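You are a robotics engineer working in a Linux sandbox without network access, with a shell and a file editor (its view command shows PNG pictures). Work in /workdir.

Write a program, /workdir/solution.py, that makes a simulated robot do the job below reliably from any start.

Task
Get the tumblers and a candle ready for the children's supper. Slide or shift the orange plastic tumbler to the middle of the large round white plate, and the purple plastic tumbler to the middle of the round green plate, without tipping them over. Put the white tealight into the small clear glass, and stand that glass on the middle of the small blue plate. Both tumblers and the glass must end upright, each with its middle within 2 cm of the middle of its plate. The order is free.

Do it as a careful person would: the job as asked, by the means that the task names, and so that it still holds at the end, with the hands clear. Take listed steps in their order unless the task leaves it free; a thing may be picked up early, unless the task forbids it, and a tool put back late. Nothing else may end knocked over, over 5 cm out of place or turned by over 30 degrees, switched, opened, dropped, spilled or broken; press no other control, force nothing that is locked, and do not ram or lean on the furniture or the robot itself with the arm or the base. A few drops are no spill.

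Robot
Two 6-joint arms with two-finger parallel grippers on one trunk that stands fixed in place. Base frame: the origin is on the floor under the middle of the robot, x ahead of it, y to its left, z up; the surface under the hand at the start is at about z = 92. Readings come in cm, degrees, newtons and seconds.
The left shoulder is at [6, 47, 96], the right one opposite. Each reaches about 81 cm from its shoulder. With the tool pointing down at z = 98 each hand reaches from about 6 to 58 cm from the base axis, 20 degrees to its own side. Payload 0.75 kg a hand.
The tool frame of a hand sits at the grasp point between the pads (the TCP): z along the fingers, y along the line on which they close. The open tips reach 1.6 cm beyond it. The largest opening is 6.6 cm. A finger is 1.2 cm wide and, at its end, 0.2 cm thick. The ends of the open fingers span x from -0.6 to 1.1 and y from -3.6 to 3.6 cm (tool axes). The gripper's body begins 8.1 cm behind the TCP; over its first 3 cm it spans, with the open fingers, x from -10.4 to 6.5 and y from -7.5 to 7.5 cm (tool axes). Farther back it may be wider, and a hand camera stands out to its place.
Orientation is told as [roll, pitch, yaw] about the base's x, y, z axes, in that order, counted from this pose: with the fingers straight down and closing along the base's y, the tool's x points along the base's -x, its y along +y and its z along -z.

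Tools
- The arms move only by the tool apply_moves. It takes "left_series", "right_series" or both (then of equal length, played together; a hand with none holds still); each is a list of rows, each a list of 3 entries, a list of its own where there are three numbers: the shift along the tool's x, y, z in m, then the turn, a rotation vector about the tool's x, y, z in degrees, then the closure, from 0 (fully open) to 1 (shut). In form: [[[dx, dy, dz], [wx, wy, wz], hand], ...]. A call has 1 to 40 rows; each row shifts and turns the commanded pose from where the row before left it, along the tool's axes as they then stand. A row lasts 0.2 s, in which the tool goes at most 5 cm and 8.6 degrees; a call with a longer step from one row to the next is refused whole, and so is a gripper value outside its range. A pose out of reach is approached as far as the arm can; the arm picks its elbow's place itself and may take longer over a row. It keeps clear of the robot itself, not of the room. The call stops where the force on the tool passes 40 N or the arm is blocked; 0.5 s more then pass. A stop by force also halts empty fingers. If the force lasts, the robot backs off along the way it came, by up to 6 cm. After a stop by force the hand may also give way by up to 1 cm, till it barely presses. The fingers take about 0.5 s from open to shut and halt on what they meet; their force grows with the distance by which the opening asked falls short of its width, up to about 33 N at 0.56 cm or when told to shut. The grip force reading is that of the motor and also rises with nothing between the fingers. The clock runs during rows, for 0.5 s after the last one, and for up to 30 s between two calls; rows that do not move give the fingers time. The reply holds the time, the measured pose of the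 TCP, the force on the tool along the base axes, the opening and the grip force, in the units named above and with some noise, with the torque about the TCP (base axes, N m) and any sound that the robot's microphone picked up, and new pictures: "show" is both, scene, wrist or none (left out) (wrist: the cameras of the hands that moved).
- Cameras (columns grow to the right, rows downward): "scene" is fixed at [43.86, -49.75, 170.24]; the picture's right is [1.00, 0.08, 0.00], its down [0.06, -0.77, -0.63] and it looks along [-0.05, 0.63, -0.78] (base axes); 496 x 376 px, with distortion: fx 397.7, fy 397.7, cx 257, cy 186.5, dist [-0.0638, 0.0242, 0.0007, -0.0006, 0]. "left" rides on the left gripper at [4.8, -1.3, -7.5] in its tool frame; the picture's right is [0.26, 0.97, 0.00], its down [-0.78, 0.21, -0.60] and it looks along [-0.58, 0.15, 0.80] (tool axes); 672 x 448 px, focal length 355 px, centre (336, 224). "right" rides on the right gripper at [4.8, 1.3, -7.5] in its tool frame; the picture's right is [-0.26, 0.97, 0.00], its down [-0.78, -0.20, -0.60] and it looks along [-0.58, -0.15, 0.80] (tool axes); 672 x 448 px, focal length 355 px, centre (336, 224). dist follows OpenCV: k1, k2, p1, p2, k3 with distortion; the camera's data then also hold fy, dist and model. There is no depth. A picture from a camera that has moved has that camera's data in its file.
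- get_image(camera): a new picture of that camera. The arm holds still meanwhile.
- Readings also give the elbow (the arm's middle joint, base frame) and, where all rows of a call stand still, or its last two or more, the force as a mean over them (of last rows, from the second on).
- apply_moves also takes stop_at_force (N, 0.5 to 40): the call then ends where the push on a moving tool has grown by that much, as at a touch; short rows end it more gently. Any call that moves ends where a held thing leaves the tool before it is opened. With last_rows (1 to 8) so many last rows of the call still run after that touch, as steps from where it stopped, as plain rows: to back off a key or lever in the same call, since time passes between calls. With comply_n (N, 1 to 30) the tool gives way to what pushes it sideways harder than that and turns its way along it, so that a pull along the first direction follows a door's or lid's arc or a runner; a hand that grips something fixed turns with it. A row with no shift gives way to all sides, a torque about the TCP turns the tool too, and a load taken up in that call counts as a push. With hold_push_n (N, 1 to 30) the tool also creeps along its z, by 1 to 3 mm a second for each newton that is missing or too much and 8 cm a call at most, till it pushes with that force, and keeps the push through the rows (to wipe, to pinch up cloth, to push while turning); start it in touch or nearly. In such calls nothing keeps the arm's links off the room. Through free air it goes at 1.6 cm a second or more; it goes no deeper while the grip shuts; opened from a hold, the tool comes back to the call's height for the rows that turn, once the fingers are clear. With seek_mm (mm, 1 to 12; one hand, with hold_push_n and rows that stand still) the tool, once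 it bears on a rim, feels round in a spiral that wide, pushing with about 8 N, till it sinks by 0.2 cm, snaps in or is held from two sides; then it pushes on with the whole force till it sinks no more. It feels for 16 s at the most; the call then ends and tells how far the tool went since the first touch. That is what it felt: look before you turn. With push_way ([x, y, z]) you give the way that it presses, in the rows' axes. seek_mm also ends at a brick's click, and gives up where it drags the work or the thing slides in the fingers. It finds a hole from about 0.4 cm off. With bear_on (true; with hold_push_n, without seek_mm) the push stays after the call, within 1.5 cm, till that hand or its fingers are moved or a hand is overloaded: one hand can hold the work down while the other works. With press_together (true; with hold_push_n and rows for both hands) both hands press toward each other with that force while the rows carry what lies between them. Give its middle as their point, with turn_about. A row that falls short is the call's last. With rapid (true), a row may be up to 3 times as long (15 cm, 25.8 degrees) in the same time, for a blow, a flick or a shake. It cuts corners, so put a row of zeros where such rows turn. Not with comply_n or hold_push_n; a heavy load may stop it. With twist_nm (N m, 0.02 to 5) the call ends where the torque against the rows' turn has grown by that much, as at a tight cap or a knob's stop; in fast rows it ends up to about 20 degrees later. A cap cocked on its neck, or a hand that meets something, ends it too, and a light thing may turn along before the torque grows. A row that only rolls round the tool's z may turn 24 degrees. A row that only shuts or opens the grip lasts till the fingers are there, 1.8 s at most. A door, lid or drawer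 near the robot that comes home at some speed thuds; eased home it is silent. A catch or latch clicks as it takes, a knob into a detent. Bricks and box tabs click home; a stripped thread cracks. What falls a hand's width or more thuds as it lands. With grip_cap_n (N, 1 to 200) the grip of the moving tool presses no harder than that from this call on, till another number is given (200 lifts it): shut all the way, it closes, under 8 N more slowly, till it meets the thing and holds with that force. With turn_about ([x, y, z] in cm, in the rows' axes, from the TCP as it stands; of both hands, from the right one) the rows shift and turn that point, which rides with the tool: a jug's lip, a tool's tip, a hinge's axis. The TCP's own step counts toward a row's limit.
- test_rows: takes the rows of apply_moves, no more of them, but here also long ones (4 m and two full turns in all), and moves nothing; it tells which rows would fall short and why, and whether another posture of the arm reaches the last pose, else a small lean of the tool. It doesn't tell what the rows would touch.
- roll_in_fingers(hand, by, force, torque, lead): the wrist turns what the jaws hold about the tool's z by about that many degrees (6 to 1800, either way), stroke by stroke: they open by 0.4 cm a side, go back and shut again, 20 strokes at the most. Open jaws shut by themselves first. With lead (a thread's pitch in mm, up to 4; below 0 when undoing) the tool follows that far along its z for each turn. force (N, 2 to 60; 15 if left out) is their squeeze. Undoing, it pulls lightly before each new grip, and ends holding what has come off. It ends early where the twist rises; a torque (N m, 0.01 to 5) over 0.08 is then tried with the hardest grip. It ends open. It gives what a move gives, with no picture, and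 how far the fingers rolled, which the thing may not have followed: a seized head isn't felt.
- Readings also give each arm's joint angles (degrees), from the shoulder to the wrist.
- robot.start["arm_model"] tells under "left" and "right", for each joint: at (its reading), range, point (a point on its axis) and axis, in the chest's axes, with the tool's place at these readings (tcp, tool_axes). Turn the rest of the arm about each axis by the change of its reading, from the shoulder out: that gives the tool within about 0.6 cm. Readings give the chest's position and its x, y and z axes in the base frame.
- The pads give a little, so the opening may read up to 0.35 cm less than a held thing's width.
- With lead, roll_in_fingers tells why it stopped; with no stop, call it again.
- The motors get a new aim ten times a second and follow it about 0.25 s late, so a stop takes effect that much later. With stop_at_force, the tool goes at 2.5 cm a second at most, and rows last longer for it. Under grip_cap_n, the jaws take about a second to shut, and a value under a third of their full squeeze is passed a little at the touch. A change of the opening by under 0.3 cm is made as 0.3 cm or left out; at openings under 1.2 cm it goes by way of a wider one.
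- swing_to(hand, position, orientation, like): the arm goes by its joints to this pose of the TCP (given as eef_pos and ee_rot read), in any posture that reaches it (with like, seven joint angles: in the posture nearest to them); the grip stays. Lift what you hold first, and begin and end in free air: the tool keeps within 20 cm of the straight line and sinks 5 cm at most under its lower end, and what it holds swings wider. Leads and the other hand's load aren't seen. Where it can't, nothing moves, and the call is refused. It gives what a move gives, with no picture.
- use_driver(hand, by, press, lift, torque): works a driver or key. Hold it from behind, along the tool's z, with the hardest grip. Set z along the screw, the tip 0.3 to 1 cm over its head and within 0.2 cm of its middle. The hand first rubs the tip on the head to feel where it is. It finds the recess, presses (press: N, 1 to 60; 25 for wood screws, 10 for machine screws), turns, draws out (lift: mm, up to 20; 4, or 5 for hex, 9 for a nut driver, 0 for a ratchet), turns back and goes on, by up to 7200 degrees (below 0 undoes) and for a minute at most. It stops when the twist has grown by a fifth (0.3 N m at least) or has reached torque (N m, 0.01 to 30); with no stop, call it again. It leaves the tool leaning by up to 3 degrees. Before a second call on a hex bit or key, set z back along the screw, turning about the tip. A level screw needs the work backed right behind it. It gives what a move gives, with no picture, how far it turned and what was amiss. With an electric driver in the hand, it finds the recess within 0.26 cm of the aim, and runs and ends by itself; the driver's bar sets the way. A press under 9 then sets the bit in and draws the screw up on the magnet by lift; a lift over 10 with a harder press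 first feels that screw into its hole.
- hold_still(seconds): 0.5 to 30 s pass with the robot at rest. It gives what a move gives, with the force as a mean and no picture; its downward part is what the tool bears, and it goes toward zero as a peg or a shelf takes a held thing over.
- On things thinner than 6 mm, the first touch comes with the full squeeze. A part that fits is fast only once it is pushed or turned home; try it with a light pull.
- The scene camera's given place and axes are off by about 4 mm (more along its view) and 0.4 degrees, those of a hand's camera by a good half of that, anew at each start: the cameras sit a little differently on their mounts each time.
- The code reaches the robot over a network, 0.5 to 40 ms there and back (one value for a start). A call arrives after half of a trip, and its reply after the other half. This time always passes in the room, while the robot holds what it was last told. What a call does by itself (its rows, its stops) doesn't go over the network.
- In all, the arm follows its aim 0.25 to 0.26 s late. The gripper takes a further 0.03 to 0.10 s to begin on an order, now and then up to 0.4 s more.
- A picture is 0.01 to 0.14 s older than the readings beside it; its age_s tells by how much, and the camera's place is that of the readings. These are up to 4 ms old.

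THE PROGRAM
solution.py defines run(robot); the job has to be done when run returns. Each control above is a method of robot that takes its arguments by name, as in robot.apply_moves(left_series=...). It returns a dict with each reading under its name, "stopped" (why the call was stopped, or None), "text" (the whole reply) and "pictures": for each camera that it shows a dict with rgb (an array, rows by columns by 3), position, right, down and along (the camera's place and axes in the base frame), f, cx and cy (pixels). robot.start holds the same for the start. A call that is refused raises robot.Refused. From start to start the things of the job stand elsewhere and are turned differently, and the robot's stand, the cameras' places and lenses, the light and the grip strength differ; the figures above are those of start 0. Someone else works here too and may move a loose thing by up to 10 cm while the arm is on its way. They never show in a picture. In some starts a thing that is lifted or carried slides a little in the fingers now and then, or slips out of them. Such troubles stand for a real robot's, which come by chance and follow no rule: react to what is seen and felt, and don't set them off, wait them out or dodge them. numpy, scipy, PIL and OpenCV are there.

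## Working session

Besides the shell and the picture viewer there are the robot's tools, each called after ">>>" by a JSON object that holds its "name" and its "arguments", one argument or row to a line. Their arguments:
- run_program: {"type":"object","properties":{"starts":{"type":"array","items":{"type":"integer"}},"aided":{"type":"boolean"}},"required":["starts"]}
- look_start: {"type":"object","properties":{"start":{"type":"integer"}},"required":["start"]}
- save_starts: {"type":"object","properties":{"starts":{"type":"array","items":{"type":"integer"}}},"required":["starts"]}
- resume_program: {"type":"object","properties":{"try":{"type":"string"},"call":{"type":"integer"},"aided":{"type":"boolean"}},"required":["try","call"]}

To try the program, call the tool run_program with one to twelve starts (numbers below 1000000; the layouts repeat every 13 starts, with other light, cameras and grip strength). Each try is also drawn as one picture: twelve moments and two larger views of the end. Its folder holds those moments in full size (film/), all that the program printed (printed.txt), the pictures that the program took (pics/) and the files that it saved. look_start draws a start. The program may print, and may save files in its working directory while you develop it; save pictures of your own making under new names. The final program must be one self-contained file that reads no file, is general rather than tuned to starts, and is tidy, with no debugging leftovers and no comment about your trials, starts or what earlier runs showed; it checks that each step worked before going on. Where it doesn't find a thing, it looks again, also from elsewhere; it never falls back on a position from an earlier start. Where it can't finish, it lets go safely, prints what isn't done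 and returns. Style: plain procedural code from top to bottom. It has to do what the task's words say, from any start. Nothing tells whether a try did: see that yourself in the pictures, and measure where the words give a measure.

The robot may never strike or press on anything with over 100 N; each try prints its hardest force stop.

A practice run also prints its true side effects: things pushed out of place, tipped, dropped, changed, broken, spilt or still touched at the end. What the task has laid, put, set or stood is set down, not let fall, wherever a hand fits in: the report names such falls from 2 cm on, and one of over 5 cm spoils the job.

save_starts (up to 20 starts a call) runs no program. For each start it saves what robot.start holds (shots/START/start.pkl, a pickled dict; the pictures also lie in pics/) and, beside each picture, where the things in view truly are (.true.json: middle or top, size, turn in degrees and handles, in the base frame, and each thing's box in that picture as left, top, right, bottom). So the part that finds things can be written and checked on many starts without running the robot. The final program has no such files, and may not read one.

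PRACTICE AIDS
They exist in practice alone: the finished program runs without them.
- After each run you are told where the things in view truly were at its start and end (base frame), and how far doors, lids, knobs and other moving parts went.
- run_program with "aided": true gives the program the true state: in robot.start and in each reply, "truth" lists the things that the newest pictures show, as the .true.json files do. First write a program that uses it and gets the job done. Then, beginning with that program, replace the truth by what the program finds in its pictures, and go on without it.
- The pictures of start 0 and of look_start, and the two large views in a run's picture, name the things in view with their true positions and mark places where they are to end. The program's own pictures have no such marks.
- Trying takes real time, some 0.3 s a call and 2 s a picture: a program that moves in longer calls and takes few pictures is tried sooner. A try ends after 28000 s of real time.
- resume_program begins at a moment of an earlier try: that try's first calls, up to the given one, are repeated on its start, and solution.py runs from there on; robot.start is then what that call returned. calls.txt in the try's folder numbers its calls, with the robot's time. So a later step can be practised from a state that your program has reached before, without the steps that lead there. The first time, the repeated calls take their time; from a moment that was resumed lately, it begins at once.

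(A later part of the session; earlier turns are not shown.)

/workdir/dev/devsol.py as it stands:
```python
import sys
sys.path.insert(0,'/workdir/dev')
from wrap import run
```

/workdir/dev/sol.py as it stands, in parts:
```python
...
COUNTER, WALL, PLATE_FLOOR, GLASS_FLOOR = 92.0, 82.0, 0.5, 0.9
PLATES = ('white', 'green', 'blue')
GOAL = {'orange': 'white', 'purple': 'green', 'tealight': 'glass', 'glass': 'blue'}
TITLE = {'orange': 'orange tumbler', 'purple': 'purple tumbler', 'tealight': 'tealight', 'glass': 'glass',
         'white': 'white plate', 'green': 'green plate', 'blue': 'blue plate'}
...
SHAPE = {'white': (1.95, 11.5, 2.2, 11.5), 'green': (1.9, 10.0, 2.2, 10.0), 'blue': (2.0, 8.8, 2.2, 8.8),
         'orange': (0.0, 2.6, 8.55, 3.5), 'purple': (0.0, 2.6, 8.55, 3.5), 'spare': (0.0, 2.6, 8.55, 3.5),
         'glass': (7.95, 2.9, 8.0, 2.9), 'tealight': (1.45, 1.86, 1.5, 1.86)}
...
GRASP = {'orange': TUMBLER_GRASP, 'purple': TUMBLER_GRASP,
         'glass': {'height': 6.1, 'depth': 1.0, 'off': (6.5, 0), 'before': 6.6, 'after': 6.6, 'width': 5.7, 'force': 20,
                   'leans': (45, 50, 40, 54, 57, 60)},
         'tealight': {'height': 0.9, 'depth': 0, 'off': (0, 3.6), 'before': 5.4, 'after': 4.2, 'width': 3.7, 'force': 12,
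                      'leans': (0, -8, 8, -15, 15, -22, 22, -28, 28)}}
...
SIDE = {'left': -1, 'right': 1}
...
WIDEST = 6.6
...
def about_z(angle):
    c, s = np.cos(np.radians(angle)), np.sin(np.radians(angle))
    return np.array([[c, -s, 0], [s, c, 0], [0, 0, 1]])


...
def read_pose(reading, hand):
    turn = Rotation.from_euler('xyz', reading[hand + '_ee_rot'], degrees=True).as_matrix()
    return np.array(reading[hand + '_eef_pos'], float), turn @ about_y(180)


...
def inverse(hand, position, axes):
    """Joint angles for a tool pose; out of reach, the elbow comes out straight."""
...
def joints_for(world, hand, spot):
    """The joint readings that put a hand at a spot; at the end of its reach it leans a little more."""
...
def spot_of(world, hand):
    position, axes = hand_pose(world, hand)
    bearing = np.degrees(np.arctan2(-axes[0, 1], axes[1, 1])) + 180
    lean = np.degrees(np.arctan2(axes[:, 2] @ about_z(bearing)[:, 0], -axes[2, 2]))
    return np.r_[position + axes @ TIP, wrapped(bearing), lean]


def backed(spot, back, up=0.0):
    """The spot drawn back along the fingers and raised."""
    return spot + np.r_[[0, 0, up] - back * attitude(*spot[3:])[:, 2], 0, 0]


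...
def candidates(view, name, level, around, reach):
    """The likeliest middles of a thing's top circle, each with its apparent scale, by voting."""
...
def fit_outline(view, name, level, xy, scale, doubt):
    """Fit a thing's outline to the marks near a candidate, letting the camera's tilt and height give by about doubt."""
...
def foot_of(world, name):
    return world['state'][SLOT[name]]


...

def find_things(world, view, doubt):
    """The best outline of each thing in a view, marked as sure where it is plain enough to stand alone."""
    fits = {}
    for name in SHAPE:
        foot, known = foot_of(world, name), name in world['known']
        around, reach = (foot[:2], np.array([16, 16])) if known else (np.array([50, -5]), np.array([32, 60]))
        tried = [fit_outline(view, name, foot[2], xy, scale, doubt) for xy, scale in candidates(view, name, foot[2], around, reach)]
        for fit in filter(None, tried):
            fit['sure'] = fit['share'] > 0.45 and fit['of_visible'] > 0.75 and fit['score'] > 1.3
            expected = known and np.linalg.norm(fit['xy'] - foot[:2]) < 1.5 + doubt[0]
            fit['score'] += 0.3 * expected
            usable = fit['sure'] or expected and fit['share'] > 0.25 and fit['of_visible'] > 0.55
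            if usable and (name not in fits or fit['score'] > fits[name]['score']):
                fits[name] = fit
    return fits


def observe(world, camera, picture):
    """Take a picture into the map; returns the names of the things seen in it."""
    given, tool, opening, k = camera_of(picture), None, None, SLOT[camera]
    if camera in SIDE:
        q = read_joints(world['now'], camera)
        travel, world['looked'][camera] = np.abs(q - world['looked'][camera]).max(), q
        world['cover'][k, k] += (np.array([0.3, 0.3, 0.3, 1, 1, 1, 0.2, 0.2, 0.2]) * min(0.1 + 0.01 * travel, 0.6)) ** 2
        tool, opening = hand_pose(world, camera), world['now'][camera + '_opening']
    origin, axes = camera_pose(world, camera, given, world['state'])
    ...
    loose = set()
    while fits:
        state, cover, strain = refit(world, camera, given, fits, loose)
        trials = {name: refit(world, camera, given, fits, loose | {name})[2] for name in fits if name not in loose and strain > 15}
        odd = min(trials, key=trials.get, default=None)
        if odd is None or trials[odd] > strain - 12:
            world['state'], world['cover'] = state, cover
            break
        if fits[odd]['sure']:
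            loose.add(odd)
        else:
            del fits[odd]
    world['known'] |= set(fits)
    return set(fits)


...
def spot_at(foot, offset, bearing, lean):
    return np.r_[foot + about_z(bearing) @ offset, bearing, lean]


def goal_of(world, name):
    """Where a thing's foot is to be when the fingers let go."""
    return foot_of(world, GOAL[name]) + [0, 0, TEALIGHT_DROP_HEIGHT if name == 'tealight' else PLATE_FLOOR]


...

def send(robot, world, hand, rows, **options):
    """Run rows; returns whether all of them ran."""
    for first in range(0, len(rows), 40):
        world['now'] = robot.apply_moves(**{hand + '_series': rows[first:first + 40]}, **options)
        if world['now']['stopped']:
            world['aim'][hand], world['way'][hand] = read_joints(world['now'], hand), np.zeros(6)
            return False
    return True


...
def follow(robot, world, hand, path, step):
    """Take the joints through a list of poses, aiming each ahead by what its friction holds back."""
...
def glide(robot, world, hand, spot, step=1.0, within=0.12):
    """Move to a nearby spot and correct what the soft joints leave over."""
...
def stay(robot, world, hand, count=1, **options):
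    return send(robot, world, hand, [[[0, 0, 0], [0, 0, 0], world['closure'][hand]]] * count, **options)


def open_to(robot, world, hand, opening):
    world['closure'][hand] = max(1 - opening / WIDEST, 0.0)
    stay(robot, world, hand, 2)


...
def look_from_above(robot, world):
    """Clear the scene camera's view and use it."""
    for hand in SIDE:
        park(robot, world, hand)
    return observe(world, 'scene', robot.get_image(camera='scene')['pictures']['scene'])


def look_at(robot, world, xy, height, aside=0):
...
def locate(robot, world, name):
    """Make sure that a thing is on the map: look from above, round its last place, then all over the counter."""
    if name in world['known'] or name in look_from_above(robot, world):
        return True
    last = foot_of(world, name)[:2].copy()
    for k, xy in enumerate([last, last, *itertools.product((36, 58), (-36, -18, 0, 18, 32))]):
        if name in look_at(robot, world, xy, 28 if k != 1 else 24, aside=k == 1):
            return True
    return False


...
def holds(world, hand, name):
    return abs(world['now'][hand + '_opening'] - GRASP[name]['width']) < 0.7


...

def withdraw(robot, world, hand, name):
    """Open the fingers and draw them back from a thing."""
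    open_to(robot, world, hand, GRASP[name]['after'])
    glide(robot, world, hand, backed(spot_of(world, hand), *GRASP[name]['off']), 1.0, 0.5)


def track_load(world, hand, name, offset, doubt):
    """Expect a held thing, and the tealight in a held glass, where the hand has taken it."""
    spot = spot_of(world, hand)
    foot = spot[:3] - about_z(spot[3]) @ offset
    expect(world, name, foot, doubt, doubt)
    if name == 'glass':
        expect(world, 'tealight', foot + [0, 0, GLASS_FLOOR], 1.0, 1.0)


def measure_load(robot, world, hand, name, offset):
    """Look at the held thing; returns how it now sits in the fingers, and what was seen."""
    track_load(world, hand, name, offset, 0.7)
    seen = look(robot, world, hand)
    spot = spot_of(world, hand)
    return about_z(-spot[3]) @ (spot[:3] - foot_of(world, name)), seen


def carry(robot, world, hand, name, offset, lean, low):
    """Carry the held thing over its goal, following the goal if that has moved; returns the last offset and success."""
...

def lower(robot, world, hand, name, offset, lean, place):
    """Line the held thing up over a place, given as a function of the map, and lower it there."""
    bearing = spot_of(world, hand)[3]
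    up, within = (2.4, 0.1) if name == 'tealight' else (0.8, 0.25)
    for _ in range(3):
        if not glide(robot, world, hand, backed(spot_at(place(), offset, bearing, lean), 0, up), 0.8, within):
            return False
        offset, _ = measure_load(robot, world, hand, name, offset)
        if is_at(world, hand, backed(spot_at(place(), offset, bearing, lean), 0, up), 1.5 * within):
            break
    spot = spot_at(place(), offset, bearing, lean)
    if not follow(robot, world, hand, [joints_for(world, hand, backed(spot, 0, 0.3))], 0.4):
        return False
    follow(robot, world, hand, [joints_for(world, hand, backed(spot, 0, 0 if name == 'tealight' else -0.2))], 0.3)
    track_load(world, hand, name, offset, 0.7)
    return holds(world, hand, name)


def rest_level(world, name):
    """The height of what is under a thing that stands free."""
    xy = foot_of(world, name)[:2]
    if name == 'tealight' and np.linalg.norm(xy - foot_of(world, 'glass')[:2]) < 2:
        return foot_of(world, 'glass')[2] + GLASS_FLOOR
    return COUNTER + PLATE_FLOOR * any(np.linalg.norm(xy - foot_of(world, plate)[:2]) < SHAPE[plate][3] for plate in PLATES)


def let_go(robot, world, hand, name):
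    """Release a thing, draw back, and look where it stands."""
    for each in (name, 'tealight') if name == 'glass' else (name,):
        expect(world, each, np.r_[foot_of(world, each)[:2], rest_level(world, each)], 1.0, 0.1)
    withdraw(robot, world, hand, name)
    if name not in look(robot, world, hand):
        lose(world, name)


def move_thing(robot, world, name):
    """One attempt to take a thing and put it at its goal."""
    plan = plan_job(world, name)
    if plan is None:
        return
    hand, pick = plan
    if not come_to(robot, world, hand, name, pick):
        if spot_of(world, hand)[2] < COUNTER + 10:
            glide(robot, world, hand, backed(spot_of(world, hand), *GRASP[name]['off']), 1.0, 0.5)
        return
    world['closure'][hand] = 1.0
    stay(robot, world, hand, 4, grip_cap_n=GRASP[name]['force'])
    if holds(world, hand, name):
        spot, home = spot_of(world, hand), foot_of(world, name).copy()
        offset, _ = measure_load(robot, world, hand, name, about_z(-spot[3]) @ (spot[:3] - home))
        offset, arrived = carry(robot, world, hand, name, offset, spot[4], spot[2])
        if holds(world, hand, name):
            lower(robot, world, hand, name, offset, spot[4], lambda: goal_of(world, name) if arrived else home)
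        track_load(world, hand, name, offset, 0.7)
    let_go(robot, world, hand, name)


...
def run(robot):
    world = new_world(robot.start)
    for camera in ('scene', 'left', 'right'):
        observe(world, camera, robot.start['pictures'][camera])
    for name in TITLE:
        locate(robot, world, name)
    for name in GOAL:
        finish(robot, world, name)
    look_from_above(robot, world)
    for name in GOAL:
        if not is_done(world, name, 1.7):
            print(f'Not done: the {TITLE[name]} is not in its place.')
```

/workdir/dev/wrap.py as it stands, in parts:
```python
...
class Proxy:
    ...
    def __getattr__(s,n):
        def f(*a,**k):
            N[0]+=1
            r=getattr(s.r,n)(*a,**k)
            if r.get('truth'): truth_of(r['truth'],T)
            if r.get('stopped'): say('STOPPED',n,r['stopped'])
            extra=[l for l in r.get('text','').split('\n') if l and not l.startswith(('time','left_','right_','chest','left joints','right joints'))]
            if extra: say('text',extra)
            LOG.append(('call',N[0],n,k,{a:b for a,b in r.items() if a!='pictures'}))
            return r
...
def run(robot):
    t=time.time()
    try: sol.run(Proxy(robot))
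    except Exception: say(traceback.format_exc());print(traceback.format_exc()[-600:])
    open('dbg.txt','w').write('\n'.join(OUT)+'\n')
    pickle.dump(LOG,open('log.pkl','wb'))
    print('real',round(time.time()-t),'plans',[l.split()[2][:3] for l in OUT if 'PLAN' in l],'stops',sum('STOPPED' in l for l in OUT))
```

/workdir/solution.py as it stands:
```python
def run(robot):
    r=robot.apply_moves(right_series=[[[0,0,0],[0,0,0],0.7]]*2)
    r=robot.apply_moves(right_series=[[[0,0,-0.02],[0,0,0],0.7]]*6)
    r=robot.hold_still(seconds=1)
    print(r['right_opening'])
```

View /workdir/dev/m.png

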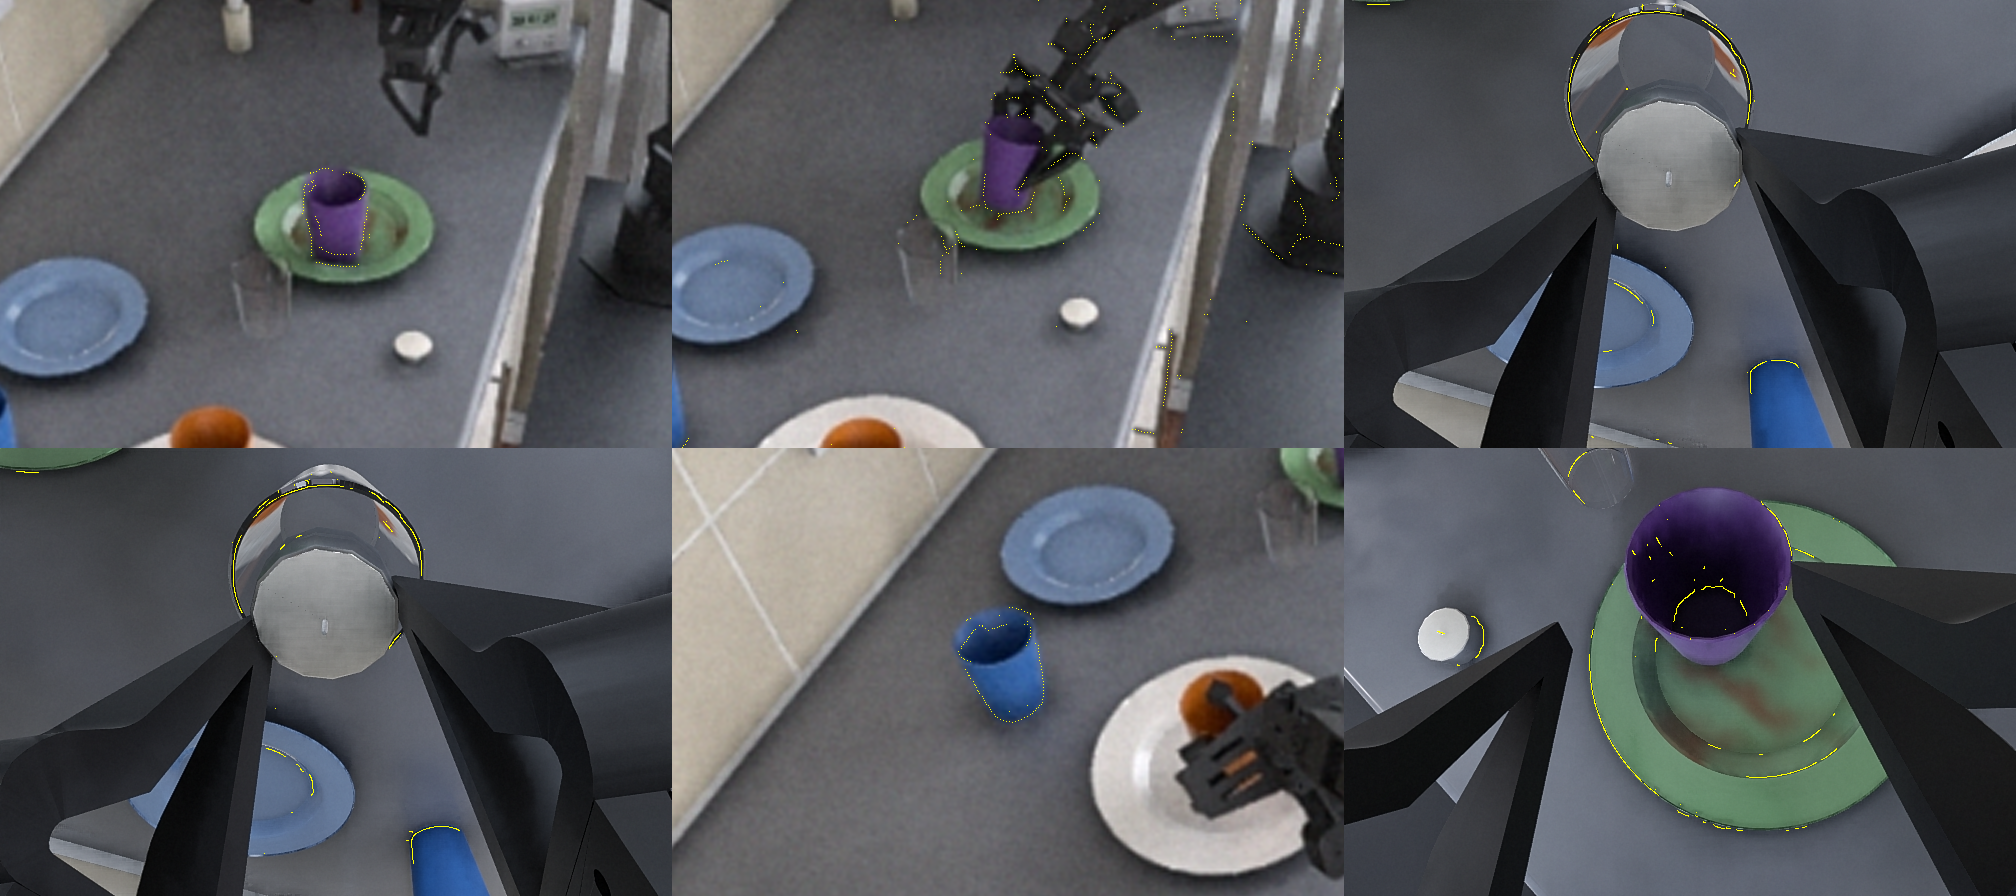

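```bash
cd /workdir; python - <<'E'
s=open('dev/sol.py').read()
def rep(a,b,n=1):
    global s
    assert s.count(a)>=1,a
    s=s.replace(a,b)
def cut(a,b,new):
    global s
    i=s.index(a);j=s.index(b,i);s=s[:i]+new+s[j:]
cut("def find_things","def observe",'''def is_plain(view, name, fit):
    """Whether an outline is complete enough to tell a thing's place without knowing it beforehand."""
    if name not in ('glass', 'tealight', 'white'):
        return fit['share'] > 0.45 and fit['of_visible'] > 0.62 and fit['score'] > 1.15
    crowded = name != 'white' and any(np.linalg.norm(fit['xy'] - foot[:2]) < 3 + SHAPE[name][3]
                                      for other, foot in view['solid'].items() if other in TUMBLERS)
    least = 0.45 if name == 'white' or view['origin'][2] < COUNTER + 45 else 0.72
    return fit['share'] > least and fit['of_visible'] > 0.75 and fit['score'] > 1.3 and not crowded


def find_things(world, view, doubt):
    """The best outline of each thing in a view; a poor one counts only where the thing was expected."""
    fits = {}
    for name in SHAPE:
        foot, known = foot_of(world, name), name in world['known']
        around, reach = (foot[:2], np.array([16, 16])) if known else (np.array([50, -5]), np.array([32, 60]))
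        starts = candidates(view, name, foot[2], around, reach)
        if known and all(np.linalg.norm(xy - foot[:2]) > 0.5 for xy, _ in starts):
            starts.append((foot[:2], 1.0))
        for fit in filter(None, [fit_outline(view, name, foot[2], xy, scale, doubt) for xy, scale in starts]):
            fit['plain'] = is_plain(view, name, fit)
            expected = known and np.linalg.norm(fit['xy'] - foot[:2]) < 1.5 + doubt[0]
            fit['score'] += 0.3 * expected
            usable = fit['plain'] or expected and fit['share'] > (0.45 if name == world['held'] else 0.25) and fit['of_visible'] > 0.55
            if usable and (name not in fits or fit['score'] > fits[name]['score']):
                fits[name] = fit
    return fits


''')
rep("fits[odd]['sure']","fits[odd]['plain']")
rep("PLATES = ('white', 'green', 'blue')","PLATES, TUMBLERS = ('white', 'green', 'blue'), ('orange', 'purple', 'spare')")
rep("""    world['closure'][hand] = max(1 - opening / WIDEST, 0.0)
    stay(robot, world, hand, 2)
""","""    closure = max(1 - opening / WIDEST, 0.0)
    if closure != world['closure'][hand]:
        world['closure'][hand] = closure
        stay(robot, world, hand, 2)
""")
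rep("""def send(robot""","""def anchor(robot, world, hand):
    \"\"\"Aim the arm at the pose that it has, so that the rows start from a known aim.\"\"\"
    now = world['now']
    world['aim'][hand], world['way'][hand] = inverse(hand, *read_pose(now, hand)), np.zeros(6)
    world['now'] = robot.swing_to(hand=hand, position=now[hand + '_eef_pos'], orientation=now[hand + '_ee_rot'],
                                  like=now[hand + '_joint angles'])


def send(robot""")
rep("""    for name in TITLE:
        locate(robot, world, name)
""","""    for hand in SIDE:
        anchor(robot, world, hand)
    for name in TITLE:
        locate(robot, world, name)
""")
cut("def withdraw","def track_load",'''def withdraw(robot, world, hand, name):
    """Open the fingers and draw them back from a thing; inside the glass they close again first."""
    open_to(robot, world, hand, GRASP[name]['after'])
    if name == 'tealight' and spot_of(world, hand)[2] > COUNTER + 5:
        open_to(robot, world, hand, 3.0)
    glide(robot, world, hand, backed(spot_of(world, hand), *GRASP[name]['off']), 1.2, 0.6)


''')
cut("def lower","def rest_level",'''def lower(robot, world, hand, name, offset, lean, foot):
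    """Line the held thing up over a place and lower its foot there."""
    spot = spot_at(foot, offset, spot_of(world, hand)[3], lean)
    up, within, press = (1.8, 0.12, 0.0) if name == 'tealight' else (0.7, 0.25, 0.2)
    if glide(robot, world, hand, backed(spot, 0, up), 0.8, within) and holds(world, hand, name):
        follow(robot, world, hand, [joints_for(world, hand, backed(spot, 0, -press))], 0.3)


''')
rep("""        offset, _ = measure_load(robot, world, hand, name, about_z(-spot[3]) @ (spot[:3] - home))
        offset, arrived = carry(robot, world, hand, name, offset, spot[4], spot[2])
""","""        world['held'] = name
        offset, arrived = carry(robot, world, hand, name, about_z(-spot[3]) @ (spot[:3] - home), spot[4], spot[2])
""")
rep("lambda: goal_of(world, name) if arrived else home)","goal_of(world, name) if arrived else home)")
rep("""    for each in (name, 'tealight') if name == 'glass' else (name,):""","""    world['held'] = None
    for each in (name, 'tealight') if name == 'glass' else (name,):""")
rep("""    last = foot_of(world, name)[:2].copy()
    for k, xy in enumerate([last, last, *itertools.product((36, 58), (-36, -18, 0, 18, 32))]):
""","""    partner = {'white': 'orange', 'orange': 'white', 'green': 'purple', 'purple': 'green'}.get(name)
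    last = foot_of(world, partner if partner in world['known'] else name)[:2].copy()
    elsewhere = sorted(itertools.product((36, 58), (-36, -18, 0, 18, 32)), key=lambda xy: np.linalg.norm(xy - last))
    for k, xy in enumerate([last, last, *elsewhere]):
""")
open('dev/sol.py','w').write(s)
w=open('dev/wrap.py').read()
w=w.replace("r=getattr(s.r,n)(*a,**k)\n","t=time.time();r=getattr(s.r,n)(*a,**k);SP.append((time.time()-t,n,len(k.get('left_series',k.get('right_series',[]))),bool(r.get('pictures'))))\n").replace("N=[0]","N=[0];SP=[]")
w=w.replace("print('real',round(time.time()-t),","print('real',round(time.time()-t),'pics',sum(x[3] for x in SP),round(sum(x[0] for x in SP if x[3])),'moves',round(sum(x[0] for x in SP if not x[3])),")
open('dev/wrap.py','w').write(w)
E
cp dev/devsol.py solution.py
```

```text
(no output)
```

>>> {"name": "run_program", "arguments": {
  "starts": [3,2,0],
  "aided": true
}}

```text
start 3: the program ran to its end; ended at 174 s after 96 calls; force stops 1, the hardest at 40 N; side effects: none; picture: runs/007_start3/film.png
truly, at the start (base frame, cm): orange beaker middle [42.0, 10.2, 96.8], turned -90.0 degrees; purple beaker middle [42.0, -26.0, 96.8], turned -90.0 degrees; tealight middle [29.9, -12.9, 92.7], turned 6.0 degrees; juice glass middle [45.5, -12.4, 96.0], turned -38.0 degrees; side plate4 top [65.9, -6.9, 92.5], turned -14.0 degrees; gas hob front left knob middle [35.5, 46.5, 94.0], turned to 0.0 degrees (shut 0.0, open 160.0); gas hob back left knob middle [47.2, 46.5, 94.0], turned to 0.0 degrees (shut 0.0, open 160.0); green plate middle [42.0, -29.3, 93.1], turned -90.0 degrees; gas hob back right knob middle [58.8, 46.5, 94.0], turned to 0.0 degrees (shut 0.0, open 160.0); dinner plate middle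 [42.0, 14.7, 93.1], turned -90.0 degrees; side plate middle [65.9, -6.9, 93.1], turned -14.0 degrees
truly, at the end (base frame, cm): orange beaker middle [41.8, 14.7, 96.8], turned -90.0 degrees; plate5 top [42.0, 14.6, 92.5], turned -90.0 degrees; purple beaker middle [42.4, -29.6, 96.8], turned -91.0 degrees; dirty plate top [42.0, -29.3, 92.5], turned -90.0 degrees; juice glass middle [65.7, -6.9, 96.5], turned -28.0 degrees; side plate4 top [65.9, -6.9, 92.5], turned -14.0 degrees; gas hob front left knob middle [35.5, 46.5, 94.0], turned to 0.0 degrees (shut 0.0, open 160.0); gas hob back left knob middle [47.2, 46.5, 94.0], turned to 0.0 degrees (shut 0.0, open 160.0); room thermostat middle [28.6, -73.2, 96.8], turned -152.0 degrees; green plate middle [42.0, -29.3, 93.1], turned -90.0 degrees; black filling valve middle [44.0, -73.4, 97.0], turned to 0.0 degrees (shut 0.0, open 90.0); blue filling valve middle [55.0, -75.4, 113.0], turned to 0.0 degrees (shut 0.0, open 90.0); gas hob back right knob middle [58.8, 46.5, 94.0], turned to 0.0 degrees (shut 0.0, open 160.0)
truly, parts that move: gas hob front left knob turns from 0 (shut) to 160 (open) degrees: 0 at the start, 0 to 0 on the way, 0 at the end; gas hob back left knob turns from 0 (shut) to 160 (open) degrees: 0 at the start, 0 to 0 on the way, 0 at the end; gas hob back right knob turns from 0 (shut) to 160 (open) degrees: 0 at the start, 0 to 0 on the way, 0 at the end; blue filling valve turns from 0 (shut) to 90 (open) degrees: 0 at the start, 0 to 0 on the way, 0 at the end; black filling valve turns from 0 (shut) to 90 (open) degrees: 0 at the start, 0 to 0 on the way, 0 at the end; left middle socket switch turns from -7 (shut) to 7 (open) degrees: -7 at the start, -7 to -7 on the way, -7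 at the end; right middle socket switch turns from -7 (shut) to 7 (open) degrees: -7 at the start, -7 to -7 on the way, -7 at the end; washer dryer wall switch turns from -7 (shut) to 7 (open) degrees: 7 at the start, 7 to 7 on the way, 7 at the end
real 536 pics 29 67 moves 440 plans ['ora', 'pur', 'tea', 'gla', 'gla'] stops 2

start 2: the program ran to its end; ended at 184 s after 106 calls; force stops 0; side effects: none; picture: runs/007_start2/film.png
truly, at the start (base frame, cm): orange beaker middle [42.0, 17.3, 96.8], turned -90.0 degrees; plate5 top [42.0, 21.8, 92.5], turned -90.0 degrees; purple beaker middle [42.0, -18.9, 96.8], turned -90.0 degrees; tealight middle [27.9, -5.0, 92.7], turned -108.0 degrees; juice glass middle [45.7, 4.4, 96.0], turned 108.0 degrees; side plate4 top [68.9, -5.3, 92.5], turned -80.0 degrees; green plate middle [42.0, -22.2, 93.1], turned -90.0 degrees; dinner plate middle [42.0, 21.8, 93.1], turned -90.0 degrees; blue beaker middle [64.0, 19.8, 96.3], turned -90.0 degrees
truly, at the end (base frame, cm): orange beaker middle [42.3, 21.9, 96.8], turned -86.0 degrees; plate5 top [42.0, 21.8, 92.5], turned -90.0 degrees; purple beaker middle [42.3, -22.3, 96.8], turned -91.0 degrees; dirty plate top [42.0, -22.2, 92.5], turned -90.0 degrees; tealight middle [69.0, -5.5, 94.1], turned -128.0 degrees; juice glass middle [69.1, -5.3, 96.5], turned 89.0 degrees; side plate4 top [68.9, -5.3, 92.5], turned -80.0 degrees; gas hob front left knob middle [35.5, 51.5, 94.0], turned to 0.0 degrees (shut 0.0, open 160.0); thermostat minus button middle [29.5, -65.7, 95.2], slid to -0.0 (shut 0.0, open 0.2); room thermostat middle [28.6, -68.2, 96.8], turned -152.0 degrees; gas hob back left knob middle [47.2, 51.5, 94.0],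 turned to 0.0 degrees (shut 0.0, open 160.0); black filling valve middle [44.0, -68.4, 97.0], turned to 0.0 degrees (shut 0.0, open 90.0); blue filling valve middle [55.0, -70.4, 113.0], turned to 0.0 degrees (shut 0.0, open 90.0); green plate middle [42.0, -22.2, 93.1], turned -90.0 degrees; dinner plate middle [42.0, 21.8, 93.1], turned -90.0 degrees; gas hob back right knob middle [58.8, 51.5, 94.0], turned to 0.0 degrees (shut 0.0, open 160.0)
truly, parts that move: black filling valve turns from 0 (shut) to 90 (open) degrees: 0 at the start, 0 to 0 on the way, 0 at the end; blue filling valve turns from 0 (shut) to 90 (open) degrees: 0 at the start, 0 to 0 on the way, 0 at the end; gas hob front left knob turns from 0 (shut) to 160 (open) degrees: 0 at the start, 0 to 0 on the way, 0 at the end; gas hob back left knob turns from 0 (shut) to 160 (open) degrees: 0 at the start, 0 to 0 on the way, 0 at the end; gas hob back right knob turns from 0 (shut) to 160 (open) degrees: 0 at the start, 0 to 0 on the way, 0 at the end; gas hob front right knob turns from 0 (shut) to 160 (open) degrees: 0 at the start, 0 to 0 on the way, 0 at the end; left middle socket switch turns from -7 (shut) to 7 (open) degrees: -7 at the start, -7 to -7 on the way, -7 at the end; right middle socket switch turns from -7 (shut) to 7 (open) degrees: -7 at the start, -7 to -7 on the way, -7 at the end
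real 560 pics 28 67 moves 467 plans ['ora', 'ora', 'pur', 'tea', 'gla'] stops 0

start 0: the program ran to its end; ended at 190 s after 90 calls; force stops 0; side effects: none; picture: runs/007_start0/film.png
truly, at the start (base frame, cm): orange beaker middle [43.9, 22.5, 96.8], turned -90.0 degrees; plate5 top [43.9, 27.0, 92.5], turned -90.0 degrees; purple beaker middle [43.9, -13.7, 96.8], turned -90.0 degrees; dirty plate top [43.9, -17.0, 92.5], turned -90.0 degrees; tealight middle [41.4, 9.6, 92.7], turned 168.0 degrees; juice glass middle [42.0, -2.2, 96.0], turned -76.0 degrees; side plate4 top [65.2, 3.1, 92.5], turned -86.0 degrees; dinner plate middle [43.9, 27.0, 93.1], turned -90.0 degrees; green plate middle [43.9, -17.0, 93.1], turned -90.0 degrees; gas hob front left knob middle [40.5, 51.5, 94.0], turned to 0.0 degrees (shut 0.0, open 160.0); blue beaker middle [65.9, 25.0, 96.3], turned -90.0 degrees
truly, at the end (base frame, cm): orange beaker middle [44.1, 27.0, 96.8], turned -88.0 degrees; plate5 top [43.9, 27.0, 92.5], turned -90.0 degrees; purple beaker middle [44.1, -16.8, 96.8], turned -90.0 degrees; tealight middle [41.4, 9.6, 92.7], turned 168.0 degrees; juice glass middle [65.6, 3.2, 96.5], turned -56.0 degrees; side plate4 top [65.2, 3.1, 92.5], turned -86.0 degrees; gas hob front left knob middle [40.5, 51.5, 94.0], turned to 0.0 degrees (shut 0.0, open 160.0); room thermostat middle [33.6, -68.2, 96.8], turned -152.0 degrees; gas hob back left knob middle [52.2, 51.5, 94.0], turned to 0.0 degrees (shut 0.0, open 160.0); black filling valve middle [49.0, -68.4, 97.0], turned to 0.0 degrees (shut 0.0, open 90.0); dinner plate middle [43.9, 27.0, 93.1], turned -90.0 degrees; green plate middle [43.9, -17.0, 93.1], turned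 -90.0 degrees; gas hob back right knob middle [63.8, 51.5, 94.0], turned to 0.0 degrees (shut 0.0, open 160.0)
truly, parts that move: gas hob front left knob turns from 0 (shut) to 160 (open) degrees: 0 at the start, 0 to 0 on the way, 0 at the end; gas hob back left knob turns from 0 (shut) to 160 (open) degrees: 0 at the start, 0 to 0 on the way, 0 at the end; gas hob back right knob turns from 0 (shut) to 160 (open) degrees: 0 at the start, 0 to 0 on the way, 0 at the end; oven temperature dial turns from 0 (shut) to 250 (open) degrees: 0 at the start, 0 to 0 on the way, 0 at the end; gas hob front right knob turns from 0 (shut) to 160 (open) degrees: 0 at the start, 0 to 0 on the way, 0 at the end; black filling valve turns from 0 (shut) to 90 (open) degrees: 0 at the start, 0 to 0 on the way, 0 at the end; left middle socket switch turns from -7 (shut) to 7 (open) degrees: -7 at the start, -7 to -7 on the way, -7 at the end; right middle socket switch turns from -7 (shut) to 7 (open) degrees: -7 at the start, -7 to -7 on the way, -7 at the end
Not done: the tealight is not in its place.
real 548 pics 30 61 moves 449 plans ['ora', 'ora', 'pur', 'tea', 'tea', 'tea', 'tea', 'tea', 'tea', 'gla'] stops 0
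```

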